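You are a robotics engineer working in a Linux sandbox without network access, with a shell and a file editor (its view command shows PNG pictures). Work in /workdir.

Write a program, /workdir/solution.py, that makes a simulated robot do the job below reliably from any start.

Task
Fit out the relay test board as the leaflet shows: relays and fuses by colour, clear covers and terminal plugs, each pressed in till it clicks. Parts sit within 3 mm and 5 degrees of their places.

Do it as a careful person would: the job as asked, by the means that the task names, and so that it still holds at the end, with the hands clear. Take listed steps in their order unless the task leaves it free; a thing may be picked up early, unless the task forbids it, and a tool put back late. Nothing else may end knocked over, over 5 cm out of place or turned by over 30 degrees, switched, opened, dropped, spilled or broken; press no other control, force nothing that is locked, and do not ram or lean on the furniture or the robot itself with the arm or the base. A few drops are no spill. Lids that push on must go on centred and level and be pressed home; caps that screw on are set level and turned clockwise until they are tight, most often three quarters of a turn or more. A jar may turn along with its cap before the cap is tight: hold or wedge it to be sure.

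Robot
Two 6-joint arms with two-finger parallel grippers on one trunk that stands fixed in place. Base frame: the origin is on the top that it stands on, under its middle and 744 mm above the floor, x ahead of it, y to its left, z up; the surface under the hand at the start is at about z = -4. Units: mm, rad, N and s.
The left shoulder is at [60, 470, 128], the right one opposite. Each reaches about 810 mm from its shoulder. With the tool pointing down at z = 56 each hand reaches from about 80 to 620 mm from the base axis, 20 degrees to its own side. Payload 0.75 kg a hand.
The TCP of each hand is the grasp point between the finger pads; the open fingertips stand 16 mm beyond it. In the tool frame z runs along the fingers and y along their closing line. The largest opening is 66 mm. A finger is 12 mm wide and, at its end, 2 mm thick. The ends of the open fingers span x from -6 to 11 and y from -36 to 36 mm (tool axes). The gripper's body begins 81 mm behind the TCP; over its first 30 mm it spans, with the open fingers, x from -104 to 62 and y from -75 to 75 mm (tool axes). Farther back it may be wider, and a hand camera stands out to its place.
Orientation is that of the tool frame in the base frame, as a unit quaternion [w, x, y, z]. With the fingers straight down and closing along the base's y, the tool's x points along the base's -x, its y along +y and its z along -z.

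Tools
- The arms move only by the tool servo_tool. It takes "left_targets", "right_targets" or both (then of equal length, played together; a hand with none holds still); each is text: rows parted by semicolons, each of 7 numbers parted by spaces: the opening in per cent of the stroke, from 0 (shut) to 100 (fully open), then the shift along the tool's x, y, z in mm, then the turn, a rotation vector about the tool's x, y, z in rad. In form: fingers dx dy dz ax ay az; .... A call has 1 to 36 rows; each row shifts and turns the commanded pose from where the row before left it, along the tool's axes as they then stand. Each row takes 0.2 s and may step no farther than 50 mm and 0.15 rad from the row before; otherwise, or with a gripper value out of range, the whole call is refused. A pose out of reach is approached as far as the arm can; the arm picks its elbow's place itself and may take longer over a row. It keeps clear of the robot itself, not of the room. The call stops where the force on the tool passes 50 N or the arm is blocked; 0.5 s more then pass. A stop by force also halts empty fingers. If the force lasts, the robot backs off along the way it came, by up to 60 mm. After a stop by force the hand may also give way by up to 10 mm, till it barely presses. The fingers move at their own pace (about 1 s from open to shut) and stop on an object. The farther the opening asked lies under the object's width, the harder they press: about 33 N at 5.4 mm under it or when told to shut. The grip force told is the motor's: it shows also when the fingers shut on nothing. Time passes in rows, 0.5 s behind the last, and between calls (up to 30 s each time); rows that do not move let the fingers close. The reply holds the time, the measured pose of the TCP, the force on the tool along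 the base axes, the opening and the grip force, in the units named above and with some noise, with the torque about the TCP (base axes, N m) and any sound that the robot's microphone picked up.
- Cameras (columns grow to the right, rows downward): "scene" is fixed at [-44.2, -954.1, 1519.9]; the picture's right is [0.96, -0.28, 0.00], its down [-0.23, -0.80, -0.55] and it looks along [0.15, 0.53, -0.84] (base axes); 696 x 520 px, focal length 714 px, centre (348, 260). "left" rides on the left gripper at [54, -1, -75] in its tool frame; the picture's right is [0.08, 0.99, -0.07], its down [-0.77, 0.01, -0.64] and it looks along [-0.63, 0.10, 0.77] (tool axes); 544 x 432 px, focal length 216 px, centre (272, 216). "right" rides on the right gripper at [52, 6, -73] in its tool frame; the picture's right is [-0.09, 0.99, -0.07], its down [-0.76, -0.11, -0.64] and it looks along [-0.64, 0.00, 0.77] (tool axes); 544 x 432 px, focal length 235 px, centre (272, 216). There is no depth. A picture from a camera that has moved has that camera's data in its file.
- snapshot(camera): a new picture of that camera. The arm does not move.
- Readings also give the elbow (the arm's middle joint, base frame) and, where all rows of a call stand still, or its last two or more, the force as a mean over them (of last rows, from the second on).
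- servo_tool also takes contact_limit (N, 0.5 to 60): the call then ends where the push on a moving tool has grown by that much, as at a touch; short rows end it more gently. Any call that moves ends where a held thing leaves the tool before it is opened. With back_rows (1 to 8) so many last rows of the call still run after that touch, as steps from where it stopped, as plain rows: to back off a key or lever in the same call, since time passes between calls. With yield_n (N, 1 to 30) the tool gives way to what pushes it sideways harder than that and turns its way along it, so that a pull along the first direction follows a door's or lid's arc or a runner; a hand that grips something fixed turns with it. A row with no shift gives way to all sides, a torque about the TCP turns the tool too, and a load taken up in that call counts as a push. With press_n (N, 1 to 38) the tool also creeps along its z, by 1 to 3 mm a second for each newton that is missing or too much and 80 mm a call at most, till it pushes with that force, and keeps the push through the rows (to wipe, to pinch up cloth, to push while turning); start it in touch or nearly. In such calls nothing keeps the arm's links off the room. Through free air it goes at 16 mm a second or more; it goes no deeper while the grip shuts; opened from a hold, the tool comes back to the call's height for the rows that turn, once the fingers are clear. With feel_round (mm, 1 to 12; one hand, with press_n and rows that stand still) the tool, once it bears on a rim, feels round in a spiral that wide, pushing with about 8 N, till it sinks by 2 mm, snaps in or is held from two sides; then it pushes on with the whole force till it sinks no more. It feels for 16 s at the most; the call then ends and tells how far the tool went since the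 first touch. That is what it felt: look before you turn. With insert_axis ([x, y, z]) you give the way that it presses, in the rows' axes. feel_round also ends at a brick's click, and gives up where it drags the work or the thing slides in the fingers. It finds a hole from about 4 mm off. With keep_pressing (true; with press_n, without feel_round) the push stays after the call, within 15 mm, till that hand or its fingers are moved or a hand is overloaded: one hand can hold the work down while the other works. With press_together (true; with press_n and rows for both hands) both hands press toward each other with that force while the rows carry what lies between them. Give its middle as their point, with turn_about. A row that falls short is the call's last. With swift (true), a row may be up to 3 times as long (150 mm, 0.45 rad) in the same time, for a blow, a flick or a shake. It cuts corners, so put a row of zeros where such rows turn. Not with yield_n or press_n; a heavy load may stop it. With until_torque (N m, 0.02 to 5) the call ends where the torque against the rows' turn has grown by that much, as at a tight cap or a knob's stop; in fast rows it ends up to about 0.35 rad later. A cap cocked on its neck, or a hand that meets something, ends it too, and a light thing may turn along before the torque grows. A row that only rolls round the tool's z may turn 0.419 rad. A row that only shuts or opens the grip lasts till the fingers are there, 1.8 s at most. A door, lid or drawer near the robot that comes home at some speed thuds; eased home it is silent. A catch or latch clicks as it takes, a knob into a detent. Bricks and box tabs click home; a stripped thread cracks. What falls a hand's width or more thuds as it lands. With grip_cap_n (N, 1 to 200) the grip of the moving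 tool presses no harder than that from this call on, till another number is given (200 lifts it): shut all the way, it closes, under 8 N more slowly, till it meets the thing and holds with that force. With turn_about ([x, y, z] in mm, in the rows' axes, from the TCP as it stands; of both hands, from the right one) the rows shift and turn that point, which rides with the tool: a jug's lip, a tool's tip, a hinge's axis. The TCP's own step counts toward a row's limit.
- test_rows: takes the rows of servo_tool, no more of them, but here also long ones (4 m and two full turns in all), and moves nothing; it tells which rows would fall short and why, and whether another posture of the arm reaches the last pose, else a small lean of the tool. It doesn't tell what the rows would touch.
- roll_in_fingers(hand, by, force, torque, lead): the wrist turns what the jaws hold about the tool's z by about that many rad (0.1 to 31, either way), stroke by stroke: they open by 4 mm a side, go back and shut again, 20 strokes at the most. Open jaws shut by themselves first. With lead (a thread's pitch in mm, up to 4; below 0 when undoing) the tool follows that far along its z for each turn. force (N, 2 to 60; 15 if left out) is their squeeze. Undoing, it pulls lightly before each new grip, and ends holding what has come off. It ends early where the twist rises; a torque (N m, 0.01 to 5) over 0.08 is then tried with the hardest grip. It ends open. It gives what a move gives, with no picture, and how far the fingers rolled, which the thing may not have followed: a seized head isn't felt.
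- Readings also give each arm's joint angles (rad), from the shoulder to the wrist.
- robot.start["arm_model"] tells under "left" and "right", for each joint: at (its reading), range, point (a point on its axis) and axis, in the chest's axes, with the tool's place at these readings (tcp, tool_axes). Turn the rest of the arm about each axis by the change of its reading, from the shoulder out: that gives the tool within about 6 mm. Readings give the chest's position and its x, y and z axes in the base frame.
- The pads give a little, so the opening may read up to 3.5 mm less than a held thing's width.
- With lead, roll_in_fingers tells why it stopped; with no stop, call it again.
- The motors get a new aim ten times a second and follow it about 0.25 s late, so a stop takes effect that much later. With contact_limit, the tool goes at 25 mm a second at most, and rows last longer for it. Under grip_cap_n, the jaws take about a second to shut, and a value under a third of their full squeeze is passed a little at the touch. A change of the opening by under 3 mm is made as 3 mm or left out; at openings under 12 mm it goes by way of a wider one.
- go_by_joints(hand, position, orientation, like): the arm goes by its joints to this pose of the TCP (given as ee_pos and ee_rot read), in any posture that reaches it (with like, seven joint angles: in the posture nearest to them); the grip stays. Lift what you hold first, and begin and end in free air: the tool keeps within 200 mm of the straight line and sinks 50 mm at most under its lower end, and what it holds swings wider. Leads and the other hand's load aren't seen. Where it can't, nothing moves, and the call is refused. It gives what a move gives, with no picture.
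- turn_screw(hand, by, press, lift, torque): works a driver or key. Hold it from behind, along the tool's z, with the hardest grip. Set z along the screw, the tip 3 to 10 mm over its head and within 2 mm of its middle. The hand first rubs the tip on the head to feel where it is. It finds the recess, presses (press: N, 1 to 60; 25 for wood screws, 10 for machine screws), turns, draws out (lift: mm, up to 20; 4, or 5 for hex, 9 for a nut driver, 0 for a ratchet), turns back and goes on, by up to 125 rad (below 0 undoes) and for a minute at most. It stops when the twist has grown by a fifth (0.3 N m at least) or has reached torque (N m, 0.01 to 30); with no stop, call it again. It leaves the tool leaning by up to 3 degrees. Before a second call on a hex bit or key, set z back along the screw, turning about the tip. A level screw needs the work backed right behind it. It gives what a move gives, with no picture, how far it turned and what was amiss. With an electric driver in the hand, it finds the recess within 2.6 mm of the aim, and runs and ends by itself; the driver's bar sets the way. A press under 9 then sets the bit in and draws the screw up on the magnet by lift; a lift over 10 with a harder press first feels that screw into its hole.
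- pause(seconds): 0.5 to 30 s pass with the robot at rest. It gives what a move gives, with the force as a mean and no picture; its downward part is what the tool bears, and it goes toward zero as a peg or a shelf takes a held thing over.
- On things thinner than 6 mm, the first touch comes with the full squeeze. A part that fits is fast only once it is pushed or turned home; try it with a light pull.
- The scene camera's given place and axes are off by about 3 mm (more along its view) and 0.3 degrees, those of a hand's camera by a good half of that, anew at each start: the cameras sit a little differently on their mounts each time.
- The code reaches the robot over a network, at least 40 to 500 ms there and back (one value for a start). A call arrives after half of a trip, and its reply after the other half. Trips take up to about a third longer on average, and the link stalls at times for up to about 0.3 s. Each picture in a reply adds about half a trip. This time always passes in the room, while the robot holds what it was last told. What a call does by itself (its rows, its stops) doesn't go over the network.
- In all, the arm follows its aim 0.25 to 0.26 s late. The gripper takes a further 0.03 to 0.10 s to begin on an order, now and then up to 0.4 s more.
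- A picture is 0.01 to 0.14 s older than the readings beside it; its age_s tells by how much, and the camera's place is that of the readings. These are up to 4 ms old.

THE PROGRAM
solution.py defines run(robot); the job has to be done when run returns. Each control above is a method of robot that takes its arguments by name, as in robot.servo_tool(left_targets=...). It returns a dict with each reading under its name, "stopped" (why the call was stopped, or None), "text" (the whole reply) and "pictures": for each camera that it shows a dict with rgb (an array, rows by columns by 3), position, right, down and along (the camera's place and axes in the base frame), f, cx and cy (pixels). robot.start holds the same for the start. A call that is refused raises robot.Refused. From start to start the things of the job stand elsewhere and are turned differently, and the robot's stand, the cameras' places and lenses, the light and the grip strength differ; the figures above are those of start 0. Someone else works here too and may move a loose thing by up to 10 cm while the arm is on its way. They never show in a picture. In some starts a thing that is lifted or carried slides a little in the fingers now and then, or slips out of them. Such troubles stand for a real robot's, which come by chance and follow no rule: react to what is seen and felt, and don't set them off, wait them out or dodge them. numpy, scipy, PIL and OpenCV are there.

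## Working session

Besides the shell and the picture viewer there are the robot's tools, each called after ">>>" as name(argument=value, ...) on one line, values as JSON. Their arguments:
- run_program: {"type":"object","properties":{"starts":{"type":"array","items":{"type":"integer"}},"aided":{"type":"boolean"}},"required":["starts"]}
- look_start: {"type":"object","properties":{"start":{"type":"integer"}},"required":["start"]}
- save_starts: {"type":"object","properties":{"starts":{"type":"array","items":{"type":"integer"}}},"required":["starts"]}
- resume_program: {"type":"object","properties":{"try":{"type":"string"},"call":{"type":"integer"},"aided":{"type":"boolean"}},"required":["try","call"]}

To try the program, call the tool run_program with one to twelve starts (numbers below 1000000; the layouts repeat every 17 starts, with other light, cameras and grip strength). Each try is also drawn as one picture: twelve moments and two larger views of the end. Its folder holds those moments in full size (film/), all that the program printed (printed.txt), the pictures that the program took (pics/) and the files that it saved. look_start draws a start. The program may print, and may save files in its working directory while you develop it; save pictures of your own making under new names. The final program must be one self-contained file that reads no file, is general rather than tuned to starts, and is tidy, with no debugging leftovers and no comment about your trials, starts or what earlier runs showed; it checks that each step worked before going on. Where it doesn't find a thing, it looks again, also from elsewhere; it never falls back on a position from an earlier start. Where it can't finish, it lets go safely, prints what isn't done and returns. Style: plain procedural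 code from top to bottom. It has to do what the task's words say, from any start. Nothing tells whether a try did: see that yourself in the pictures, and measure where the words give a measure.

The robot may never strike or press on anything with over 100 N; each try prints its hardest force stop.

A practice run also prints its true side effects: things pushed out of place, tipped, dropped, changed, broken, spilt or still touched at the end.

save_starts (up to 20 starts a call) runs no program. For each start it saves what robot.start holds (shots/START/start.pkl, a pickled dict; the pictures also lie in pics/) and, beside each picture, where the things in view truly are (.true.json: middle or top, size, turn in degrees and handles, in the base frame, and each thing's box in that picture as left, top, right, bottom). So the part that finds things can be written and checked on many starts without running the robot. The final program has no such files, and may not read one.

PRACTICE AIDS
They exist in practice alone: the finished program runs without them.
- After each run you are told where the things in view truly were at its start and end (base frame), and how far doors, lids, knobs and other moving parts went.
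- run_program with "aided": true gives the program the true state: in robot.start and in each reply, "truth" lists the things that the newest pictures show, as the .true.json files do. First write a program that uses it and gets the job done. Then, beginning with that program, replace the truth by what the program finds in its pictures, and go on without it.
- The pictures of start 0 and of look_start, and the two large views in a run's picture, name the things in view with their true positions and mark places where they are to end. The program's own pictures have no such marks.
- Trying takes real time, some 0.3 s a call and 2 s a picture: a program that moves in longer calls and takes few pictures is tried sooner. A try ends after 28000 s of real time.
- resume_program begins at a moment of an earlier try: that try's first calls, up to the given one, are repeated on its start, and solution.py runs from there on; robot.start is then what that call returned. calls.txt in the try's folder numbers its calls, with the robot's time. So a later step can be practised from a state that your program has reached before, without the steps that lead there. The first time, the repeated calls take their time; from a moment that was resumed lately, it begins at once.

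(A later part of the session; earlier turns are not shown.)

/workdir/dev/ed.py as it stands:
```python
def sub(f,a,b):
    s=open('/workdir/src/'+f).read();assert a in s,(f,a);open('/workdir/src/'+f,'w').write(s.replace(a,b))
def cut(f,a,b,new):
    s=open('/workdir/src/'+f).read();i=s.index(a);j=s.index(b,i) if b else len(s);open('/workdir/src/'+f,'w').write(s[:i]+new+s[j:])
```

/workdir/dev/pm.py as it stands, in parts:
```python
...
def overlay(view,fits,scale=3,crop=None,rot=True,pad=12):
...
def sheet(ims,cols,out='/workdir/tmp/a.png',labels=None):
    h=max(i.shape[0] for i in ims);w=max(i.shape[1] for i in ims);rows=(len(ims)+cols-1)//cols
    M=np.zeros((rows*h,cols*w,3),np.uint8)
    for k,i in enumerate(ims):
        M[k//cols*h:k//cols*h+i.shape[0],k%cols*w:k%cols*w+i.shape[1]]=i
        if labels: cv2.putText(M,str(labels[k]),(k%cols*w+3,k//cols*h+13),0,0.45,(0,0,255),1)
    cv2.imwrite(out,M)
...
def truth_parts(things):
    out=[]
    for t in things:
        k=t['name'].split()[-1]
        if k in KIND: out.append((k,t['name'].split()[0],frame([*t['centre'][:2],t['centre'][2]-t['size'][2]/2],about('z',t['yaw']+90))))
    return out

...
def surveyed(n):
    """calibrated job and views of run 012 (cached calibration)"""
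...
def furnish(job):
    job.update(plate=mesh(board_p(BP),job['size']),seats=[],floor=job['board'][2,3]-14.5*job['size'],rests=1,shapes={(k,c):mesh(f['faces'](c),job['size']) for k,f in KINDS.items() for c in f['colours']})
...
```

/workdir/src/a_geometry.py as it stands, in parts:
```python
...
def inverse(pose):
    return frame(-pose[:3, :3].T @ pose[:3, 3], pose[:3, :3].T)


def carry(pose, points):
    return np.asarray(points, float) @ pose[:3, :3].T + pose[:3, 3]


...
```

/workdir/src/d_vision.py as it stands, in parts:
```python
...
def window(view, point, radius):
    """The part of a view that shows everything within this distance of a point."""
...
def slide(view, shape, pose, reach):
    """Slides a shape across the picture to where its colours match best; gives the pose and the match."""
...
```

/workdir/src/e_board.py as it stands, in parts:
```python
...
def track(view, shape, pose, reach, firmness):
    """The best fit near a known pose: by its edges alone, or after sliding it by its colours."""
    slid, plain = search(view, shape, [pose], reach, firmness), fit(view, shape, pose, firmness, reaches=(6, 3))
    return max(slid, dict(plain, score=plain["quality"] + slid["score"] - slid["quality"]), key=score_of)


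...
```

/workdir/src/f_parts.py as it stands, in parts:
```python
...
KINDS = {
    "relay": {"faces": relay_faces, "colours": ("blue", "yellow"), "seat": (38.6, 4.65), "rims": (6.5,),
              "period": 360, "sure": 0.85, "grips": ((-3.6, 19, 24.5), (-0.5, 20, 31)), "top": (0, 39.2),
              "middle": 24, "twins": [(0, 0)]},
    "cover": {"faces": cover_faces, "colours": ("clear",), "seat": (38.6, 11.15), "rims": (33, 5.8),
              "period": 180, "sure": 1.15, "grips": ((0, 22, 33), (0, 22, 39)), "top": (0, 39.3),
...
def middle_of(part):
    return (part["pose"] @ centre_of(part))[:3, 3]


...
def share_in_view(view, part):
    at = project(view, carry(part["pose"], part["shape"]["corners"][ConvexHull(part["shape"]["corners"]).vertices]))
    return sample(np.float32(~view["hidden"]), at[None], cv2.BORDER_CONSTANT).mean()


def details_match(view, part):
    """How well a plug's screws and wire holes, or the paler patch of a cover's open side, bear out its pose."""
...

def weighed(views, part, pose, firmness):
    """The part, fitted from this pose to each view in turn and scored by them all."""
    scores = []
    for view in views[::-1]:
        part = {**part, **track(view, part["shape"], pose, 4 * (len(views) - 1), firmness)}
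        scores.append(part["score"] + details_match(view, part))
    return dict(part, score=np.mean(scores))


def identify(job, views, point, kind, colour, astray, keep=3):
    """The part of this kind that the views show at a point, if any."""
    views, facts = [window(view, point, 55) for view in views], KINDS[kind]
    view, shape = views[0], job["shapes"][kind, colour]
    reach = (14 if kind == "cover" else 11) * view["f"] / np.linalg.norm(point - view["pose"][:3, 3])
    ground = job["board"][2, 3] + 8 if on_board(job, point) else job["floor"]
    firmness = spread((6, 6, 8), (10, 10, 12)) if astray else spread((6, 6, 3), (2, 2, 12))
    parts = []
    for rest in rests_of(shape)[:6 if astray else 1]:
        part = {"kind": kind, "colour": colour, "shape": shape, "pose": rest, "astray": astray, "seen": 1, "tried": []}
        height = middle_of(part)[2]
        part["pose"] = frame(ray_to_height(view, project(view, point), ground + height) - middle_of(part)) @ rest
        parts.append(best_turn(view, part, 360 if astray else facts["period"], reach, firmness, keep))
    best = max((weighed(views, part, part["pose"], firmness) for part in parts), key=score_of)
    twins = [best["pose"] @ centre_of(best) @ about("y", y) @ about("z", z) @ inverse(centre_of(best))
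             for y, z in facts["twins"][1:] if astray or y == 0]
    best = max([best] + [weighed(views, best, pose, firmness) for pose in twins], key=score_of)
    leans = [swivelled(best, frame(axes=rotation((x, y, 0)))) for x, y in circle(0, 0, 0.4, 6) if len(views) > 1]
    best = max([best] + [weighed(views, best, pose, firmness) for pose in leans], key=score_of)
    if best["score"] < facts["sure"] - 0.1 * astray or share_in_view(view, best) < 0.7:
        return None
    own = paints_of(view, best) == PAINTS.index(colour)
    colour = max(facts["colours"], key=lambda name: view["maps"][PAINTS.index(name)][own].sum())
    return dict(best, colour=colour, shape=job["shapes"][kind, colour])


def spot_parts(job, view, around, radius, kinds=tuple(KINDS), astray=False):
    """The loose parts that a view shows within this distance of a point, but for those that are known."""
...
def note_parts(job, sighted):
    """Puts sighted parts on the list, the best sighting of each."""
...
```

```bash
cd /workdir && cat src/h_work.py src/i_run.py dev/rec.py dev/build.py tmp/b.py dev/lg.sh dev/ed.py dev/embed.py; cat tmp/o0 tmp/o1
```

```text
# ---------------------------------------------------------------- taking a part

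def nearer_arm(job, point):
    return job["arms"]["left" if point[1] > 0 else "right"]


def inspect(job, part):
    """Looks closely at a part, from its front; gives the part as it lies now, if it is still there."""
    point, period = middle_of(part), KINDS[part["kind"]]["period"]
    sides = [(0, period, 35, -35, 180), (120, -120, 80, -80)][:1 + part["astray"]]
    facing = heading(part["pose"]) if tilt(part["pose"]) < 45 else 0
    views = [look_at(job, nearer_arm(job, point), point, 175, facing + np.array(yaws), -16) for yaws in sides]
    forget(job, part)
    fresh = identify(job, views, point, part["kind"], part["colour"], part["astray"], keep=4 if part["astray"] else 9)
    debug("inspect", part["astray"], fresh and (fresh["colour"], fresh["quality"], fresh["score"], heading(fresh["pose"]), tilt(fresh["pose"])), TRUTH(part["pose"]))
    if fresh:
        fresh.update(tried=part["tried"], inspected=True)
        job["parts"].append(fresh)
        clear_ground(job, fresh)
    note_parts(job, spot_parts(job, views[0], point, 110))
    return fresh


def parts_for(job, seat):
    return [part for part in job["parts"] if part["kind"] == seat["kind"]
            and (part["colour"] == seat["colour"] or part["kind"] == "relay" and "inspected" not in part)]


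def look_for(job, kind, places):
    """Looks at one place after another till a part of this kind is found that wasn't known."""
    for number, place in enumerate(places):
        point = np.r_[place[:2], job["floor"] + 20]
        view = look_at(job, nearer_arm(job, point), point, 230, ((0, 40, -40), (90, -90))[number % 2])
        sighted = spot_parts(job, view, point, 170, [kind], astray=True)
        debug("look_for", point, [(middle_of(part).round(), part["quality"], part["score"], tilt(part["pose"])) for part in sighted])
        for part in sorted(sighted, key=score_of, reverse=True)[:2]:
            if all(apart(part, other) > 20 for other in job["parts"]) and inspect(job, part):
                return


def holding(arm):
    return arm["opening"] == 0 and arm["width"] > 3


def see_held(view, arm, part):
    """Measures how the part sits in the fingers: as before, unless it has clearly slid."""
    view = window(view, carry(arm["pose"], TIP), 55)
    firmness = spread((3, 0.5, 3), (1, 5, 4 if part["kind"] == "relay" else 1.5), arm["pose"])
    prior, before = arm["pose"] @ part["gripped"], arm["pose"] @ part["held"]
    found = fit(view, part["shape"], prior, firmness, start=before, reaches=(3, 2))
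    others = [fit(view, part["shape"], prior, firmness, start=before, reaches=(7, 3, 2))]
    if max(found["quality"], others[0]["quality"]) < 0.8 * part["clarity"]:
        slides = [frame(TIP + (x, 0, z)) @ about("y", pitch) @ frame(-TIP)
                  for x, z, pitch in product((0, -4, 4), (0, -4, 4, -8, 8), (0, -12, 12))]
        others += [fit(view, part["shape"], pose, firmness, reaches=(7, 3, 2))
                   for pose in arm["pose"] @ np.array(slides) @ part["gripped"]]
    if max(map(quality_of, others)) > 1.12 * found["quality"]:
        found = max(others, key=quality_of)
    part["pose"], part["clarity"] = found["pose"], max(found["quality"], 0.9 * part["clarity"])
    part["held"] = inverse(arm["pose"]) @ part["pose"]


def take(job, part, move):
    """Grips the part and lifts it; false if it isn't in the fingers afterwards."""
    arm, (hold, width) = move["arm"], hold_of(part, move["grasp"])
    above = up(carry(part["pose"], part["shape"]["corners"])[:, 2].max() - carry(part["pose"] @ hold, TIP)[2] + 9)
    arm["opening"] = min(width + 22, STROKE)
    if not travel(job, arm, up(HEADROOM) @ part["pose"] @ hold):
        return False
    arm["opening"] = move["take"]
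    for _ in range(3):
        glide(arm, above @ part["pose"] @ hold, 8)
        view = window(look(arm), middle_of(part), 55)
        found = max((track(view, part["shape"], swivelled(part, about("z", yaw)), 15, spread((4, 4, 2.5), (3, 3, 5)))
                     for yaw in (0, -15, 15)), key=quality_of)
        debug("near", found["quality"], found["score"], gap(part["pose"], found["pose"]) * (1, 1, 1, 57, 57, 57),
              gap(above @ found["pose"] @ hold, arm["pose"])[:3], TRUTH(found["pose"]))
        if found["quality"] < 0.22 or found["score"] < 0.55:
            return False
        part["pose"] = found["pose"]
        if np.linalg.norm(gap(arm["pose"], above @ part["pose"] @ hold) * (1, 1, 0.3, 10, 10, 20)) < 3.5:
            break
    for _ in range(4):
        glide(arm, part["pose"] @ hold, 6, free=False)
        miss = gap(part["pose"] @ hold, arm["pose"])[:3]
        debug("down", miss, arm["force"])
        if miss[2] > 6:
            return False
        if np.linalg.norm(miss * (1, 1, 0.7)) < 1.8:
            break
    grip(arm, 0)
    debug("grip", arm["width"], width)
    if not -6 < arm["width"] - width < 2.5:
        grip(arm, max(move["take"], arm["width"] + 6))
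        return False
    forget(job, part)
    part["held"] = inverse(arm["pose"]) @ part["pose"]
    squared = gap(part["held"], inverse(hold)) * (0, 1, 0, 1, 0, part["kind"] != "relay")
    part["held"] = part["gripped"] = nudged(part["held"], squared)
    part["clarity"] = 0.4
    glide(arm, up(HEADROOM) @ arm["pose"], 8)
    if holding(arm):
        see_held(look(arm), arm, part)
        debug("held", part["clarity"], gap(inverse(hold), part["held"]) * (1, 1, 1, 57, 57, 57), TRUTH(part["pose"]))
    return holding(arm)


def let_go(arm, opening):
    relax(arm)
    grip(arm, max(opening, arm["width"] + 6))
    glide(arm, up(HEADROOM) @ arm["pose"], 8)


def load_of(part):
    corners = part["shape"]["corners"][::3]
    return carry(part["held"], np.vstack([corners, corners * (1, 1, 0)]))


def put_down(job, arm, part, rest, opening):
    """Stands or lays the part on a free spot; false if it was lost on the way."""
    goal = rest @ inverse(part["held"])
    if travel(job, arm, up(HEADROOM) @ goal, load_of(part)) and glide(arm, up(8) @ goal):
        glide(arm, up(-3) @ goal, 3, free=False)
    if not holding(arm):
        return False
    job["parts"].append(dict(part, pose=arm["pose"] @ part["held"], astray=True, seated=False))
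    let_go(arm, opening)
    return True


# ---------------------------------------------------------------- fitting a part

def see_board(job, view, part):
    """Where the board shows in a view taken close to it."""
    others = fixtures(job)[1:] + [(part["shape"], part["pose"])] * (part["kind"] != "cover")
    found = fit(view, job["plate"], job["board"], spread(2, 0.7), others)
    debug("   board", found["quality"], found["support"], gap(job["board"], found["pose"]) * (1, 1, 1, 57, 57, 57))
    return found["pose"] if found["quality"] > 0.3 else job["board"]


def gauge(job, arm, part, place):
    """Looks at the held part over its seat; gives the seat's pose and the part's offset from it."""
    view = look(arm)
    see_held(view, arm, part)
    seat = see_board(job, view, part) @ place
    offset = gap(np.eye(4), inverse(seat) @ part["pose"])
    debug("gauge", offset * (1, 1, 1, 57, 57, 57), "q", part["clarity"], "held", gap(part["gripped"], part["held"]) * (1, 1, 1, 57, 57, 57),
          "F", arm["force"][2], TRUTH(part["pose"]))
    return seat, offset


def lower_in(job, arm, part, place):
    """Guides the part's foot past each rim of its seat; gives the seat's pose, or None if it didn't go in."""
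    seat, offset = gauge(job, arm, part, place)
    for rim in np.array(KINDS[part["kind"]]["rims"]) * job["size"]:
        drift = np.zeros(3)
        for attempt in range(12):
            aside, lean = np.linalg.norm(offset[:2] * (1, 0.7)), np.linalg.norm(offset[3:])
            if arm["clicked"] or offset[2] < rim - 3 and lean < 0.1:
                break
            if rim < 7.5 and attempt and offset[2] < rim + 0.5 - 0.7 * aside and aside < 1.6 and lean < 0.07:
                break
            astray = aside > 3 or lean > 0.07 or attempt % 4 == 3
            glide(arm, seat @ frame(-drift) @ up(rim + 3 if astray else max(rim - 5, 2)) @ inverse(part["held"]), 4, astray)
            if not astray and offset[2] < rim + 1.5 and attempt and holding(arm):
                wiggle(arm, 1 + 0.15 * attempt)
            if not holding(arm):
                return None
            seat, offset = gauge(job, arm, part, place)
            drift[:2] = np.clip(drift[:2] + 0.3 * offset[:2], -1.5, 1.5)
        else:
            return None
    return seat


def push_home(arm, part, seat):
    """Presses on the top of a part with the shut fingertips, for more force than the grip passes on."""
    x, z = np.array(KINDS[part["kind"]]["top"]) * part["shape"]["size"]
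    edge = TIP - (np.clip(50 * arm["pose"][2, 0], -4.9, 4.9), 0, 0)
    home = frame(carry(seat, (x, 0, z)), arm["pose"]) @ frame(-edge)
    grip(arm, 0)
    for _ in range(3):
        glide(arm, up(11) @ home, 8)
        if np.linalg.norm(gap(home, arm["pose"])[:2]) < 1.3:
            break
    glide(arm, up(2) @ home, 3, free=False)
    bear_down(arm, home, 39)
    glide(arm, up(40) @ home, 8)


def insert(job, part, move):
    """Sets the part into its seat, presses it and lets go; false if it doesn't get that far."""
    arm, above = move["arm"], up(KINDS[part["kind"]]["rims"][0] * job["size"] + 6) @ job["board"] @ move["place"]
    arm["clicked"] = False
    if not travel(job, arm, up(HEADROOM) @ job["board"] @ move["place"] @ hold_of(part, move["grasp"])[0], load_of(part)):
        return False
    glide(arm, above @ inverse(part["held"]), 8)
    seat = lower_in(job, arm, part, move["place"]) if holding(arm) else None
    if seat is None:
        return False
    bear_down(arm, up(seat[2, 3] - part["pose"][2, 3]) @ arm["pose"], 27)
    let_go(arm, move["leave"])
    if not arm["clicked"]:
        push_home(arm, part, seat)
    part["pose"] = seat
    return True


def check_seat(job, view, seat):
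    """How far the part in a seat lies from its place."""
    board = see_board(job, view, dict(seat, pose=job["board"] @ seat["place"]))
    found = fit(view, seat["shape"], board @ seat["place"], spread(1.5, 3), fixtures(job, up(-2) @ board), reaches=(4, 3))
    offset = gap(np.eye(4), inverse(board @ seat["place"]) @ found["pose"])
    debug("check", found["quality"], offset * (1, 1, 1, 57, 57, 57), TRUTH(found["pose"]))
    return offset


def pair_up(job, empty):
    """The part and the seat to try next.

    A part that didn't click in one seat is tried in the others. Covers are dealt out in the order of their row.
    """
    parts, seat = parts_for(job, empty[0]), empty[0]
    for part in parts:
        if part.get("seated") or 0 < len(part["tried"]) < 4:
            return part, min(empty[::-1], key=lambda seat: part["tried"].count(seat["name"]))
    if seat["kind"] == "cover":
        way = job["row"] * (seat["place"][1, 3] - empty[-1]["place"][1, 3])
        return max(parts, key=lambda part: way * abs(part["pose"][1, 3])), seat
    there = grasps_at(job, parts[0], job["board"] @ seat["place"])
    return min(parts, key=lambda part: min(cheapest(grasps_at(job, part, part["pose"]), there)[0], 99)
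               + 200 * (part["colour"] != seat["colour"]) + 50 * len(part["tried"])
               - 100 * on_board(job, middle_of(part))), seat


def fit_part(job, part, seat):
    """Takes the part to its seat, or to a place on the way there, and notes what has become of it."""
    move = plan_move(job, part, seat)
    if move is None:
        part["tried"] = part["tried"] + [seat["name"]]
        return
    arm, origin = move["arm"], part["pose"]
    if take(job, part, move):
        if part["kind"] in ("relay", "cover") and not part["astray"] and not part.get("seated"):
            job["vacated"].append(origin[:3, 3])
        if move["rest"] is None and insert(job, part, move):
            grip(arm, STROKE)
            check_seat(job, look(arm), seat)
            seat["done"] = arm["clicked"]
            if not seat["done"]:
                job["row"] *= -1 if part["kind"] == "cover" and not part["tried"] else 1
                job["parts"].append(dict(part, seated=True, tried=part["tried"] + [seat["name"]]))
            return
        if holding(arm):
            glide(arm, up(45 * (move["rest"] is None)) @ arm["pose"], 8)
            if put_down(job, arm, part, spare_place(job, part, move, origin), move["take"]):
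                return
    where = arm["pose"][:3, 3]
    debug("LOST", where)
    glide(arm, up(45) @ arm["pose"], 8)
    forget(job, part)
    look_for(job, part["kind"], [where, where])


def fill(job, seats):
    """Fills the seats of one step of the leaflet, going on from what the cameras show whenever something fails."""
    for _ in range(5 * len(seats) + 3):
        empty = [seat for seat in seats if not seat["done"]]
        if empty and not parts_for(job, seats[0]):
            look_for(job, seats[0]["kind"], [np.array((x, y)) for y in (0, 200, -200, 390, -390) for x in (200, 400, 90)])
        if not empty or not parts_for(job, seats[0]):
            return
        known, seat = pair_up(job, empty)
        debug("=== fill", seat["name"], known["tried"])
        part = known if known.get("seated") else inspect(job, known)
        if part is None and len(parts_for(job, seat)) < len(empty):
            look_for(job, known["kind"], [middle_of(known)] * 2)
        elif part and part["colour"] == seat["colour"]:
            fit_part(job, part, seat)


# ---------------------------------------------------------------- the job

SURVEY = ((180, 290, 0, 15), (410, 340, 0, 15), (400, 200, -90, -15), (230, 110, -70, -10),
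          (270, 130, 75, -10), (300, 280, 0, 15))
STEPS = (("relay", "blue"), ("relay", "yellow"), ("cover", "clear"), ("fuse", "blue"), ("fuse", "red"), ("plug", "green"))


def survey(job):
    """Looks over the bench from high up with both hands; gives the views, or None if no board shows."""
    views = []
    for arm in job["arms"].values():
        mount_camera(arm)
    for arm in sorted(job["arms"].values(), key=lambda arm: -abs(arm["pose"][1, 3])):
        park(job, arm)
    for arm in job["arms"].values():
        for x, y, yaw, pitch in SURVEY:
            travel(job, arm, tool_at((x, y * arm["sign"], 255), yaw * arm["sign"], pitch))
            views.append((arm, look(arm)))
    for arm, view in views[2:4] + views[8:10] + views:
        if len(arm["sightings"]) < 2 and "searched" not in view:
            view["searched"] = True
            view = located(arm, view)
            found = spot_board(view, mesh(board_faces(), job["size"]))
            debug("spot", found["quality"], found["support"])
            if found["quality"] > 0.4 and found["support"] > 60:
                note_sighting(job, arm, view, found)
    return views if "board" in job else None


def take_stock(job, views):
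    """Finds the parts and whatever else stands on the bench in the survey's views."""
    job["floor"] = job["board"][2, 3] - 14.5 * job["size"]
    job["shapes"] = {(kind, colour): mesh(facts["faces"](colour), job["size"])
                     for kind, facts in KINDS.items() for colour in facts["colours"]}
    job["plate"], job["parts"] = mesh(board_faces(), job["size"]), []
    views = [(arm, located(arm, view)) for arm, view in views]
    note_parts(job, [part for arm, view in views for part in spot_parts(job, view, np.array([270, 300 * arm["sign"]]), 300)])
    likely = sorted(job["parts"], key=lambda part: -part["score"] - 0.15 * part["seen"])
    job["parts"] = [part for kind in KINDS for part in [part for part in likely if part["kind"] == kind][:len(CHANNELS)]]
    survey_clutter(job, [view for _, view in views])
    debug("stock", len(job["parts"]), [(p["kind"], p["seen"], round(p["score"], 2)) for p in job["parts"]])


def study_board(job):
    """Views the board closely from several sides, to calibrate both arms and read the seats' colour labels."""
    labels = [(kind, y) for kind in ("relay", "fuse") for y in CHANNELS]
    warmth = np.zeros(len(labels))
    for arm in list(job["arms"].values())[::-1]:
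        for distance, yaw, pitch in ((215, 0, -25), (170, 0, 5), (160, -75, 0), (160, 75, 10)):
            target = carry(job["board"], (0, 20 * arm["sign"], 0))
            view = look_at(job, arm, target, distance, [heading(job["board"]) + yaw * arm["sign"]], pitch)
            if view is None:
                continue
            plate = mesh(board_faces(), job["size"])
            found = search(view, plate, [job["board"]], 20, spread(8, 3))
            if found["quality"] < 0.42:
                found = spot_board(view, plate)
            debug("study", found["quality"], found["support"])
            if found["quality"] > 0.4:
                marks = mesh([face for kind, y in labels for face in label_faces(kind, y, "white")], job["size"])
                shown = draw(view, [(marks, found["pose"]), (plate, found["pose"])] + view["fingers"], 1)[0]
                warmth += [tone(view["rgb"][shown == number])[:, 2].sum() for number in range(len(labels))]
                note_sighting(job, arm, view, found)
    debug("labels", warmth)
    return {label: KINDS[label[0]]["colours"][int(warm > 0)] for label, warm in zip(labels, warmth)}


def lay_out_seats(job, labels):
    marks = [face for (kind, y), colour in labels.items() for face in label_faces(kind, y, colour)]
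    job["plate"] = mesh(board_faces() + marks, job["size"])
    for (kind, facts), (number, y) in product(KINDS.items(), enumerate(CHANNELS, 1)):
        colour = labels.get((kind, y), facts["colours"][0])
        job["seats"].append({"name": "%s %s %d" % (colour, kind, number), "kind": kind, "colour": colour, "done": False,
                             "shape": job["shapes"][kind, colour],
                             "place": frame(np.insert(facts["seat"], 1, y) * job["size"])})


def main(robot):
    job = {"arms": {side: arm_of(robot, side) for side in ("left", "right")}, "size": 1.0, "row": 1,
           "parts": [], "seats": [], "vacated": [], "clutter": np.zeros((650, 375), np.float32)}
    views = survey(job)
    if views is None:
        print("Nothing is done: the board was not found.")
        return
    take_stock(job, views)
    labels = study_board(job)
    take_stock(job, views)
    lay_out_seats(job, labels)
    SAVE(job)
    for step in STEPS:
        seats = [seat for seat in job["seats"] if (seat["kind"], seat["colour"]) == step]
        side = sum(part["pose"][1, 3] for part in job["parts"] if part["kind"] == step[0])
        fill(job, sorted(seats, key=lambda seat: seat["place"][1, 3] * side))
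    for arm in job["arms"].values():
        park(job, arm)
    missing = [seat["name"] for seat in job["seats"] if not seat["done"]]
    print("Not fitted: " + ", ".join(missing) if missing else "All parts are fitted.")
import pickle, time
np.set_printoptions(suppress=True,linewidth=250,precision=2,legacy='1.25')
LIMIT=1700;LOG=[];THINGS=[];T0=time.time()
class Rec:
    def __init__(s,robot): s.r=robot; s.start=robot.start; s.Refused=robot.Refused; LOG.append(('start',robot.start))
    def __getattr__(s,name):
        def call(**kw):
            if time.time()-T0>LIMIT: raise SystemExit('dev time limit')
            r=getattr(s.r,name)(**kw); c=dict(r); c['args']=kw
            if c.get('pictures'): c['pictures']={k:dict(p,rgb=cv2.imencode('.jpg',p['rgb'],[cv2.IMWRITE_JPEG_QUALITY,97,cv2.IMWRITE_JPEG_SAMPLING_FACTOR,cv2.IMWRITE_JPEG_SAMPLING_FACTOR_444])[1].tobytes()) for k,p in c['pictures'].items()}
            if c.get('truth') and name=='snapshot': THINGS[:]=c['truth']
            LOG.append(('snap' if name=='snapshot' else name,c))
            if name!='snapshot':
                n=[l for l in r['text'].split('\n') if re.search('heard|reach|stop|left the|slip|short|block',l) and not l.startswith(('truth','stops so far'))]
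                if n or r['stopped']: debug('  !',r['stopped'],n)
            return r
        return call
def run(robot):
    try: main(Rec(robot))
    except SystemExit as e: print(e)
    finally: debug('end',time.time()-T0,time.process_time());pickle.dump(LOG,open('log.pkl','wb'))
def debug(*a):
    with open('debug.txt','a') as f: print(len(LOG)-1,*[np.round(x,1) if isinstance(x,np.ndarray) else round(float(x),2) if isinstance(x,(float,np.floating)) else x for x in a],file=f)
def TRUTH(pose):
    T=[t for t in THINGS if 'tray' not in t['name']]
    if not T: return ''
    p=carry(pose,(0,0,17));T.sort(key=lambda t:np.linalg.norm(t['centre']-p));t=T[0]
    return 'T:%s %s y%d t%d'%(t['name'].split()[-1][:3],' '.join('%d'%v for v in t['centre']),wrapped(t['yaw']+90),t['tilt'])
def SAVE(job):
    j=dict(job,arms={s:{k:v for k,v in a.items() if k!='robot'} for s,a in job['arms'].items()});pickle.dump(j,open('job.pkl','wb'))
import sys,glob
F=sorted(glob.glob('/workdir/src/*.py'))
open('/workdir/solution.py','w').write(''.join(open(f).read() for f in F+['/workdir/dev/rec.py']+sys.argv[1:]))
# survey test on run 012
exec(open('/workdir/dev/pm.py').read())
debug=lambda *a:0
for n in RUNS[int(sys.argv[1])::2]:
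    job,W,T=surveyed(n);job.update(parts=[],seats=[],vacated=[]);t=time.time()
    take_stock(job,[(job['arms'][s],dict(v,width=66)) for s in('left','right') for v in W[s][:6]])
    P=truth_parts(T);used=set();msg=[]
    for kind,col,pose in P:
        near=[i for i,p in enumerate(job['parts']) if np.linalg.norm((p['pose']-pose)[:2,3])<22 and p['kind']==kind]
        if not near: msg.append('MISS %s %s'%(col,kind));continue
        p=job['parts'][near[0]];used.add(near[0]);e=wrapped(heading(p['pose'])-heading(pose),KINDS[kind]['period'])
        if abs(e)>12: msg.append('yaw %s %d'%(kind,e))
        if kind in('relay','fuse') and p['colour']!=col: msg.append('col %s %s'%(col,kind))
    msg+=['FALSE %s %s %d %.2f'%(p['kind'],p['pose'][:2,3].round(),p['seen'],p['score']) for i,p in enumerate(job['parts']) if i not in used]
    print(n,'%.0fs'%(time.time()-t),msg,flush=True)
#!/bin/bash
# lg.sh RUN from to [pattern]
awk -v a=$2 -v b=$3 '$1>=a && $1<=b' /workdir/runs/$1/debug.txt | grep -v "^[0-9]*    board\|travel\|None \['stops so far[^']*'\]$" | sed "s/'stops so far[^']*',* *//; s/  */ /g; s/\[ /[/g; s/ \]/]/g; s/\([0-9]\)\.\([] ]\)/\1\2/g; s/\(\.[0-9]\)[0-9]\{3,\}/\1/g; s/-0\([] ]\)/0\1/g" | grep -E "${4:-.}" | cut -c1-170
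def sub(f,a,b):
    s=open('/workdir/src/'+f).read();assert a in s,(f,a);open('/workdir/src/'+f,'w').write(s.replace(a,b))
def cut(f,a,b,new):
    s=open('/workdir/src/'+f).read();i=s.index(a);j=s.index(b,i) if b else len(s);open('/workdir/src/'+f,'w').write(s[:i]+new+s[j:])
# embed.py RUN EXP.py : solution.py = src + rec + saved job + experiment
import sys,glob,zlib,base64
F=sorted(glob.glob('/workdir/src/*.py'))
blob=base64.b64encode(zlib.compress(open('/workdir/runs/%s/job.pkl'%sys.argv[1],'rb').read())).decode()
R='''
import zlib,base64
def restore(robot):
    job=pickle.loads(zlib.decompress(base64.b64decode("%s")));r=robot.pause(seconds=0.5)
    for a in job['arms'].values():
        a['robot']=robot;take_readings(a,r);a['aim']=a['joints'];a['doubt']=1.0
    return job
'''%blob
open('/workdir/solution.py','w').write(''.join(open(f).read() for f in F+['/workdir/dev/rec.py'])+R+open(sys.argv[2]).read())
0 36s ['MISS terminal plug', 'MISS terminal plug', 'FALSE plug [ 540. -176.] 3 1.20', 'FALSE plug [ 555. -194.] 3 1.15']
3 48s []
7 48s ['MISS terminal plug', 'FALSE plug [ 477. -214.] 6 1.55']
11 33s []
13 60s ['MISS red fuse', 'MISS terminal plug', 'MISS terminal plug', 'FALSE fuse [454. 173.] 2 1.23', 'FALSE plug [443. 101.] 2 1.94', 'FALSE plug [435. 132.] 3 1.45']
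15 32s []
2 41s []
5 26s []
8 44s ['MISS terminal plug', 'MISS terminal plug', 'FALSE plug [ 536. -154.] 2 1.45', 'FALSE plug [ 538. -205.] 2 1.18']
12 50s ['MISS red fuse', 'MISS terminal plug', 'MISS terminal plug', 'FALSE fuse [571. 272.] 1 0.93', 'FALSE plug [510. 205.] 4 1.42', 'FALSE plug [513. 167.] 3 1.29']
14 30s []
16 56s ['MISS blue relay', 'MISS terminal plug', 'FALSE plug [  38. -360.] 1 2.00']
```

```bash
cd /workdir && cat dev/pm.py dev/sh.py; ls runs
```

```text
# parametric models + tools for measuring dims (dev only)
import pickle,sys,time,os,json
exec(''.join(open('/workdir/src/'+f).read() for f in sorted(os.listdir('/workdir/src'))))
np.set_printoptions(suppress=True,linewidth=200,precision=2,legacy='1.25')
exec(open('/workdir/dev/models.py').read())
def overlay(view,fits,scale=3,crop=None,rot=True,pad=12):
    im=np.clip(view['rgb'][...,::-1],0,1.2)**0.8*215
    im=cv2.resize(np.clip(im,0,255).astype(np.uint8),None,fx=scale,fy=scale,interpolation=cv2.INTER_CUBIC)
    allp=[]
    for r in fits:
        if 'edges' not in r: continue
        e=r['edges'];P=(project(view,carry(r['pose'],e['points']))+0.5)*scale-0.5;allp.append(P)
        for q,n,h in zip(P,e['outward'],e['hit']):
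            t=n[::-1]*(1,-1)*scale*0.7
            cv2.line(im,tuple(np.round((q-t)*8).astype(int)),tuple(np.round((q+t)*8).astype(int)),(0,255,255) if h>0.3 else (255,0,255),1,cv2.LINE_AA,3)
    if crop is not None and allp:
        P=np.vstack(allp);c=(P.min(0)+P.max(0))/2
        im=cv2.getRectSubPix(im,(int(crop[0]*scale),int(crop[1]*scale)),(float(int(c[0])),float(int(c[1]))))
    return im[::-1,::-1].copy() if rot else im
def sheet(ims,cols,out='/workdir/tmp/a.png',labels=None):
    h=max(i.shape[0] for i in ims);w=max(i.shape[1] for i in ims);rows=(len(ims)+cols-1)//cols
    M=np.zeros((rows*h,cols*w,3),np.uint8)
    for k,i in enumerate(ims):
        M[k//cols*h:k//cols*h+i.shape[0],k%cols*w:k%cols*w+i.shape[1]]=i
        if labels: cv2.putText(M,str(labels[k]),(k%cols*w+3,k//cols*h+13),0,0.45,(0,0,255),1)
    cv2.imwrite(out,M)
def refine_dims(builder,par,free,items,damp=1.0):
    """items: (view,fitresult,size,sigma). one GN step on dims with poses marginalised"""
    base=mesh(builder(par));dC=[]
    for k in free:
        q=dict(par);q[k]+=0.01;dC.append((mesh(builder(q))['corners']-base['corners'])/0.01)
    dC=np.array(dC);H=np.eye(len(free))*damp;g=np.zeros(len(free));rs=[]
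    for view,r,size,sigma in items:
        e=r['edges'];pose=r['pose'];axes=view['pose'][:3,:3]
        arms=e['points']@pose[:3,:3].T;seen=(arms+pose[:3,3]-view['pose'][:3,3])@axes
        miss=e['aim']-np.sum((pixels(view,seen)-e['at'])*e['outward'],1)
        slope=np.c_[e['outward'],-np.sum(e['outward']*seen[:,:2],1)/seen[:,2]];slope=(slope*view['f']/seen[:,2:])@axes.T
        Jp=np.c_[slope,np.cross(arms,slope)]
        dP=dC[:,e['edge']]*(1-e['part'])+dC[:,base['following'][e['edge']]]*e['part']
        Jd=np.einsum('knc,nc->nk',dP*size,slope@pose[:3,:3])
        w=e['weight']*e['hit']/(e['hit']+0.1)
        A=Jp.T@(Jp*w[:,None])+np.diag(sigma**-2.);B=Jp.T@(Jd*w[:,None]);S=np.linalg.solve(A,B)
        H+=Jd.T@(Jd*w[:,None])-B.T@S;g+=Jd.T@(w*miss)-S.T@(Jp.T@(w*miss));rs.append(np.sqrt(np.sum(w*miss**2)/w.sum()))
    d=np.linalg.solve(H,g);par=dict(par)
    for k,v in zip(free,d): par[k]+=1.3*v
    print('rms %.3f'%np.mean(rs),'q %.3f'%np.mean([i[1]['quality'] for i in items]),'maxstep %.2f'%np.abs(d).max(),free[np.abs(d).argmax()])
    return par
def load(run):
    L=pickle.load(open('/workdir/runs/%s/log.pkl'%run,'rb'));st=L[0][1]
    W={c:tints_of(p) for c,p in st['pictures'].items()};V=[];last=st
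    for t,r in L:
        if t=='snap':
            for c,p in r['pictures'].items():
                v=view_of(p,W[c]);v['cam']=c;v['read']=last;v['truth']=r.get('truth');V.append(v)
        else: last=r
    return st,V
def pr(par): print({k:round(float(v),2) for k,v in par.items()})
sys.path.insert(0,'/workdir/dev');import kin
def truth_parts(things):
    out=[]
    for t in things:
        k=t['name'].split()[-1]
        if k in KIND: out.append((k,t['name'].split()[0],frame([*t['centre'][:2],t['centre'][2]-t['size'][2]/2],about('z',t['yaw']+90))))
    return out

def debug(*a): print(*[np.round(x,2) if isinstance(x,(float,np.ndarray)) else x for x in a])
def shot(n):
    st=pickle.load(open('/workdir/shots/%d/start.pkl'%n,'rb'));T={}
    for c in ('scene','left','right'):
        for t in json.load(open('/workdir/shots/%d/pics/000_%s.true.json'%(n,c)))['things']: T[tuple(t['centre'])]=t
    return NS(start=st),list(T.values())
def replay(run):
    """calibrates from the first ten hand pictures of an experiment; gives job, {log index: view}"""
    L=pickle.load(open('/workdir/runs/%s/log.pkl'%run,'rb'));rb=NS(start=L[0][1]);V={}
    job={'arms':{s:arm_of(rb,s) for s in('left','right')},'size':1.0};n=0
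    for a in job['arms'].values(): mount_camera(a);a['sightings']=[]
    g=globals();d=g['debug'];g['debug']=lambda *a:0
    for k,(t,r) in enumerate(L[1:],1):
        if t!='snap':
            if 'left_width' in r:
                for a in job['arms'].values(): take_readings(a,r)
            continue
        if r['args']['camera']=='scene': continue
        arm=job['arms'][r['args']['camera']];rb.snapshot=lambda camera:r;v=V[k]=look(arm);v['tool']=arm['pose'];v['truth']=r.get('truth');n+=1
        if n<=10:
            shape=mesh(board_p(BP),job['size'])
            f=spot_board(v,shape) if not arm['sightings'] else search(v,shape,[job['board']],20,spread(8,3))
            if f['quality']>0.4: job.setdefault('board',f['pose']);note_sighting(job,arm,v,f);calibrate(job)
            v.pop('maps',None)
    g['debug']=d
    return job,V
def views(run):
    L=pickle.load(open('/workdir/runs/%s/log.pkl'%run,'rb'));rb=NS(start=L[0][1]);V={}
    job={'arms':{s:arm_of(rb,s) for s in('left','right')},'size':1.0}
    for a in job['arms'].values(): mount_camera(a);a['sightings']=[]
    for k,(t,r) in enumerate(L[1:],1):
        if t!='snap':
            if 'left_width' in r:
                for a in job['arms'].values(): take_readings(a,r)
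        elif r['args']['camera']=='scene':
            p=r['pictures']['scene'];V[k]=view_of(p,tints_of(p));V[k].update(side='scene',truth=r.get('truth'))
        else:
            arm=job['arms'][r['args']['camera']];rb.snapshot=lambda camera:r;v=V[k]=look(arm);v.update(tool=arm['pose'],truth=r.get('truth'),side=arm['side'],joints=arm['joints'])
    return job,V
def surveyed(n):
    """calibrated job and views of run 012 (cached calibration)"""
    job,V=views('012_start%d'%n);c='/workdir/tmp/cal%d.pkl'%n;g=globals();d=g['debug'];g['debug']=lambda *a:0
    W={s:[v for v in V.values() if v['side']==s] for s in('scene','left','right')}
    if not os.path.exists(c):
        Q=[]
        for s,arm in job['arms'].items():
            for i in (3,2,6,7,8,9):
                v=W[s][i];v['pose']=true_pose(arm,v['joints'],arm['error'])@arm['eye'];v['fingers']=fingers_at(v['pose']@inverse(arm['eye']),66)
                f=spot_board(v,mesh(board_faces(),job['size'])) if i<6 else search(v,mesh(board_p(BP),job['size']),[job['board']],20,spread(8,3));Q.append(f['quality']);v.pop('maps')
                if f['quality']>0.4: job.setdefault('board',f['pose']);note_sighting(job,arm,v,f);calibrate(job)
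        print(n,np.array(Q),job['board'][:3,3],heading(job['board']),job['size'])
        pickle.dump((job['board'],job['size'],[a['error'] for a in job['arms'].values()]),open(c,'wb'))
    job['board'],job['size'],E=pickle.load(open(c,'rb'));g['debug']=d
    for (s,arm),e in zip(job['arms'].items(),E):
        arm['error']=e
        for v in W[s]: v['tool']=true_pose(arm,v['joints'],e);v['pose']=v['tool']@arm['eye'];v['fingers']=fingers_at(v['tool'],66)
    T={tuple(t['centre']):t for v in V.values() for t in v['truth']}
    return job,W,list(T.values())
RUNS=[0,2,3,5,7,8,11,12,13,14,15,16]
def furnish(job):
    job.update(plate=mesh(board_p(BP),job['size']),seats=[],floor=job['board'][2,3]-14.5*job['size'],rests=1,shapes={(k,c):mesh(f['faces'](c),job['size']) for k,f in KINDS.items() for c in f['colours']})
def TRUTH(pose): return ''
class Log:
    """a full run: L.job (after setup), L.view(k) for log index k, L.truth(k) = [(kind,colour,pose,tilt)]"""
    def __init__(s,run):
        s.L=pickle.load(open('/workdir/runs/%s/log.pkl'%run,'rb'));s.job=pickle.load(open('/workdir/runs/%s/job.pkl'%run,'rb'))
        s.snaps=[k for k,(t,r) in enumerate(s.L) if t=='snap'];j=s.job
        j['shapes']={(k,c):mesh(f['faces'](c),j['size']) for k,f in KINDS.items() for c in f['colours']}
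        for seat in j['seats']: seat['shape']=j['shapes'][seat['kind'],seat['colour']]
        s.lines=[l.rstrip() for l in open('/workdir/runs/%s/debug.txt'%run)]
    def at(s,word): return [int(l.split()[0]) for l in s.lines if l.split()[1]==word]
    def view(s,k):
        r=dict(s.L[k][1]);side=r['args']['camera'];arm=s.arm=s.job['arms'][side];p=r['pictures'][side]
        r['pictures']={side:dict(p,rgb=cv2.imdecode(np.frombuffer(p['rgb'],np.uint8),1))}
        take_readings(arm,next(q for t,q in s.L[k::-1] if 'left_width' in q));arm['robot']=NS(snapshot=lambda camera:r)
        return look(arm)
    def truth(s,k):
        return [(t['name'].split()[-1],t['name'].split()[0],frame([*t['centre'][:2],t['centre'][2]-t['size'][2]/2],about('z',t['yaw']+90)),t['tilt']) for t in s.L[k][1].get('truth',[]) if t['name'].split()[-1] in KINDS]
def crop(v,point,r=32,px=200):
    c=project(v,np.array(point));h=r*v['f']/carry(inverse(v['pose']),point)[2];s=px/2/h
    im=cv2.warpAffine(v['rgb'],np.array([[s,0,px/2-s*c[0]],[0,s,px/2-s*c[1]]]),(px,px),flags=cv2.INTER_CUBIC)
    return np.clip(np.clip(im[::-1,::-1,::-1],0,1.2)**0.8*215,0,255).astype(np.uint8)
# sh.py run cols scale idx... : montage of logged pictures (log indices, or 'all')
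import sys,pickle,cv2,numpy as np
run,cols,sc=sys.argv[1],int(sys.argv[2]),float(sys.argv[3])
L=pickle.load(open('/workdir/runs/%s/log.pkl'%run,'rb'))
idx=[k for k,(t,r) in enumerate(L) if t=='snap']
if sys.argv[4]!='all':
    want=[]
    for a in sys.argv[4:]:
        lo,hi=(a.split('-')*2)[:2];want+=[k for k in idx if int(lo)<=k<=int(hi)]
    idx=want
ims=[]
for k in idx:
    for c,p in L[k][1]['pictures'].items():
        im=p['rgb']
        if isinstance(im,bytes): im=cv2.imdecode(np.frombuffer(im,np.uint8),1)
        im=im[...,::-1];im=im[::-1,::-1] if c!='scene' else im
        im=cv2.resize(np.ascontiguousarray(im),(int(544*sc),int(432*sc)),interpolation=cv2.INTER_AREA if sc<1 else cv2.INTER_CUBIC);cv2.putText(im,'%d%s'%(k,c[0]),(3,14),0,0.5,(0,255,255),1);ims.append(im)
while len(ims)%cols: ims.append(ims[0]*0)
cv2.imwrite('/workdir/tmp/a.png',np.vstack([np.hstack(ims[i:i+cols]) for i in range(0,len(ims),cols)]))
003_start0
005_start17
005_start34
006_start0
007_start0
009_start0
012_start0
012_start11
012_start12
012_start13
012_start14
012_start15
012_start16
012_start2
012_start3
012_start5
012_start7
012_start8
013_start1
013_start2
013_start4
014_start2
015_start4
```

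```bash
cd /workdir && python - <<'E'
exec(open('/workdir/dev/pm.py').read())
job,W,T=surveyed(13)
ims=[]
for s in('left','right'):
    for v in W[s][:6]:
        ims.append(overlay(v,[],0.7))
sheet(ims,4)
for t in T:
    if t['name'].split()[-1] not in KINDS: print(t['name'],t['centre'],t['size'],t['yaw'])
E
```

```text
(no output)
```

View /workdir/tmp/a.png

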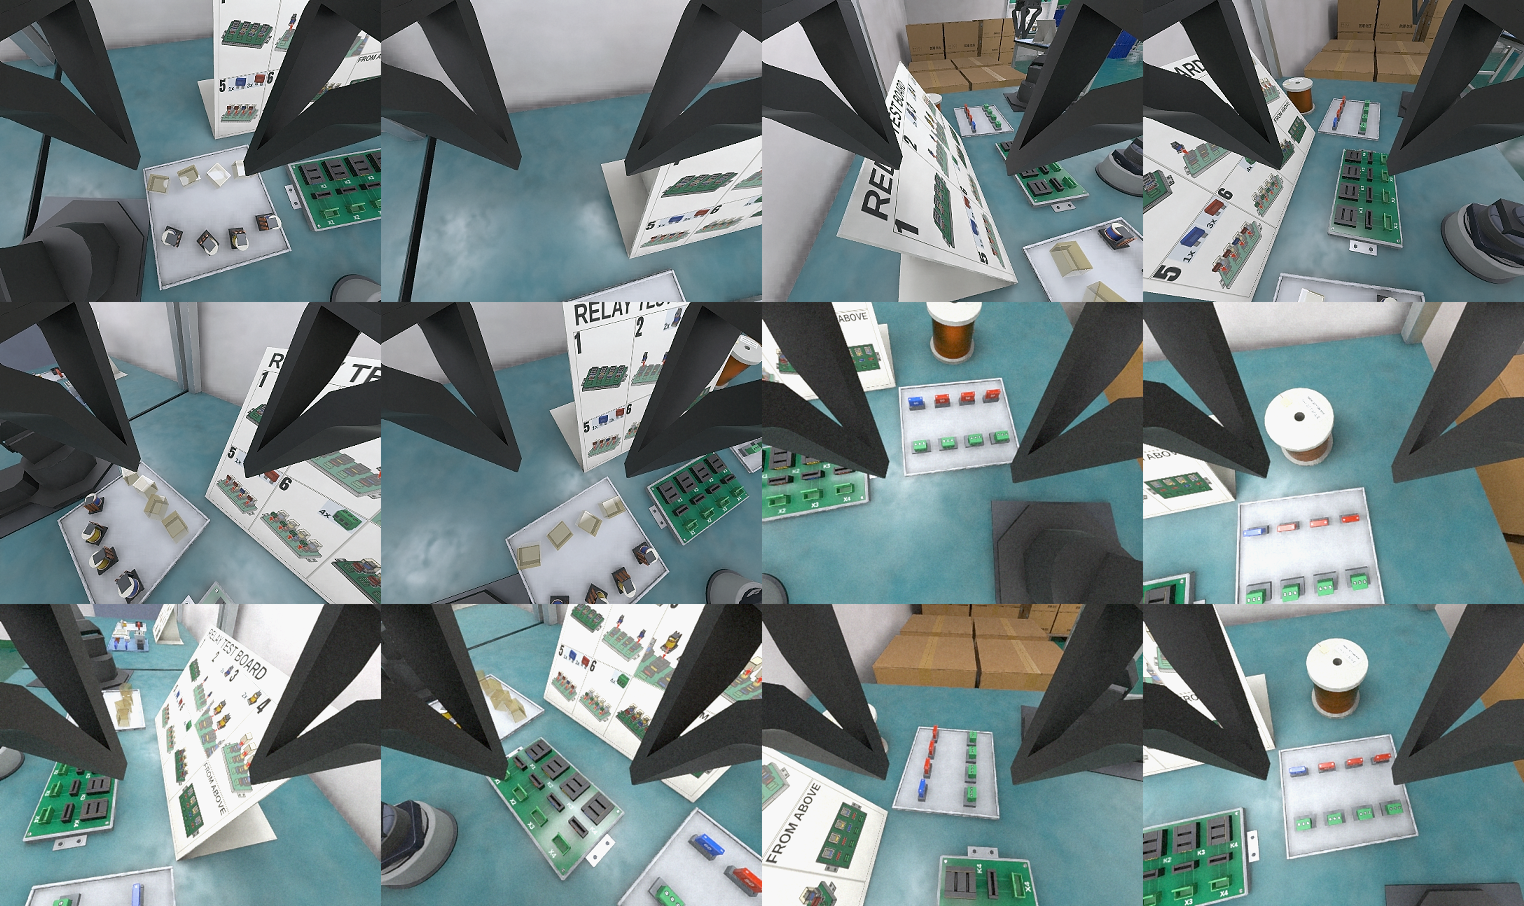

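```bash
cd /workdir && cat > tmp/b2.py <<'E'
exec(open('/workdir/dev/pm.py').read())
debug=lambda *a:0
for n in [0,7,8,12,13,16][int(sys.argv[1])::2]:
    job,W,T=surveyed(n);job.update(parts=[],seats=[],vacated=[]);t=time.time();furnish(job)
    views=[(job['arms'][s],dict(v,width=66)) for s in('left','right') for v in W[s][:6]]
    note_parts(job, [part for arm, view in views for part in spot_parts(job, view, np.array([270, 300 * arm["sign"]]), 300)])
    P=truth_parts(T);t1=time.time()
    out=[]
    for p in sorted(job['parts'],key=lambda p:p['kind']):
        real=any(np.linalg.norm((p['pose']-pose)[:2,3])<22 and p['kind']==kind for kind,col,pose in P)
        ws=[window(v,middle_of(p),55) for _,v in views if carry(inverse(v['pose']),middle_of(p))[2]>50 and share_in_view(v,p)>0.9 and np.linalg.norm(v['pose'][:3,3]-middle_of(p))<520]
        m=[slide(w,p['shape'],p['pose'],4)[1] for w in ws]
        out.append('%s%s n%d q%.2f s%.2f m%.2f/%d'%('' if real else '**',p['kind'][0],p['seen'],p['quality'],p['score'],np.mean(m),len(m)))
    print(n,'%.0fs %.0fs'%(t1-t,time.time()-t1),' | '.join(out),flush=True)
E
(python tmp/b2.py 0 > tmp/o0 2>&1 &  python tmp/b2.py 1 > tmp/o1 2>&1; wait); cat tmp/o0 tmp/o1
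```

```text
0 34s 0s c n4 q0.89 s2.04 m0.77/4 | c n3 q0.88 s2.00 m0.81/4 | c n3 q0.86 s1.97 m0.67/4 | c n3 q0.79 s1.91 m0.73/5 | f n2 q0.52 s1.11 m0.41/4 | f n4 q0.55 s1.09 m0.51/4 | f n4 q0.51 s1.02 m0.51/4 | f n2 q0.47 s1.00 m0.42/4 | p n2 q0.68 s1.36 m0.58/3 | p n2 q0.53 s1.26 m0.56/3 | **p n1 q0.16 s1.24 m0.34/7 | p n2 q0.45 s1.24 m0.52/3 | p n2 q0.50 s1.20 m0.52/4 | **p n3 q0.28 s1.20 m0.52/4 | **p n1 q0.26 s1.19 m0.39/6 | **p n2 q0.37 s1.18 m0.48/4 | **p n3 q0.30 s1.15 m0.54/4 | **p n1 q0.30 s0.99 m0.55/4 | r n3 q0.58 s1.20 m0.55/2 | r n1 q0.50 s1.16 m0.52/3 | r n1 q0.54 s1.15 m0.52/4 | r n1 q0.48 s1.09 m0.53/3
Traceback (most recent call last):
  File "/workdir/tmp/b2.py", line 4, in <module>
    job,W,T=surveyed(n);job.update(parts=[],seats=[],vacated=[]);t=time.time();furnish(job)
            ~~~~~~~~^^^
  File "<string>", line 107, in surveyed
TypeError: 'list' object is not callable
7 45s 0s c n2 q0.79 s1.74 m0.75/3 | c n2 q0.69 s1.71 m0.64/4 | c n3 q0.65 s1.62 m0.78/3 | c n2 q0.60 s1.43 m0.79/2 | f n2 q0.56 s1.14 m0.44/4 | f n3 q0.57 s1.10 m0.44/4 | f n3 q0.49 s1.03 m0.37/4 | f n2 q0.33 s0.90 m0.31/3 | **p n6 q0.25 s1.55 m0.43/5 | **p n2 q0.25 s1.42 m0.35/6 | p n4 q0.65 s1.36 m0.52/5 | **p n1 q0.13 s1.35 m0.37/6 | **p n3 q0.25 s1.30 m0.44/4 | p n5 q0.41 s1.28 m0.50/6 | p n3 q0.40 s1.26 m0.49/4 | p n4 q0.40 s1.25 m0.51/4 | **p n1 q0.21 s1.11 m0.45/5 | **p n1 q0.21 s1.08 m0.39/5 | **p n2 q0.29 s1.08 m0.47/4 | **p n1 q0.21 s1.08 m0.36/3 | r n3 q0.60 s1.26 m0.65/4 | r n3 q0.55 s1.17 m0.58/4 | r n2 q0.48 s1.13 m0.54/4 | r n2 q0.51 s1.10 m0.59/4
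Traceback (most recent call last):
  File "/workdir/tmp/b2.py", line 4, in <module>
    job,W,T=surveyed(n);job.update(parts=[],seats=[],vacated=[]);t=time.time();furnish(job)
            ~~~~~~~~^^^
  File "<string>", line 107, in surveyed
TypeError: 'list' object is not callable
```

```bash
cd /workdir && python - <<'E'
exec(open('dev/ed.py').read())
cut('f_parts.py','def weighed(','def identify(','''def weighed(views, part, pose, firmness):
    """The part, fitted from this pose to each view in turn and scored by them all."""
    marks = []
    for view in views[::-1]:
        part = {**part, **track(view, part["shape"], pose, 4 * (len(views) - 1), firmness)}
        marks.append((part["score"], details_match(view, part)))
    score, details = np.mean(marks, 0)
    return dict(part, score=score, details=details)


def likeliest(parts):
    return max(parts, key=lambda part: part["score"] + part["details"])


''')
sub('f_parts.py','best = max((weighed(views, part, part["pose"], firmness) for part in parts), key=score_of)','best = likeliest(weighed(views, part, part["pose"], firmness) for part in parts)')
sub('f_parts.py','best = max([best] + [weighed(views, best, pose, firmness) for pose in twins], key=score_of)','best = likeliest([best] + [weighed(views, best, pose, firmness) for pose in twins])')
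sub('f_parts.py','best = max([best] + [weighed(views, best, pose, firmness) for pose in leans], key=score_of)','best = likeliest([best] + [weighed(views, best, pose, firmness) for pose in leans])')
sub('i_run.py','''            if view is None:
                continue
''','')
sub('i_run.py','- 0.15 * part["seen"]','- 0.05 * part["seen"]')
E
(python tmp/b.py 0 > tmp/o0 2>&1 &  python tmp/b.py 1 > tmp/o1 2>&1; wait); cat tmp/o0 tmp/o1
```

```text
0 33s ['yaw plug -179']
3 43s []
7 45s []
11 29s ['yaw plug -176']
13 56s ['MISS red fuse', 'yaw plug -178', 'FALSE fuse [454. 173.] 2 1.23']
15 32s []
2 38s []
5 25s []
8 40s []
12 46s ['MISS red fuse', 'FALSE fuse [571. 272.] 1 0.93']
14 28s []
16 53s ['MISS blue relay']
```

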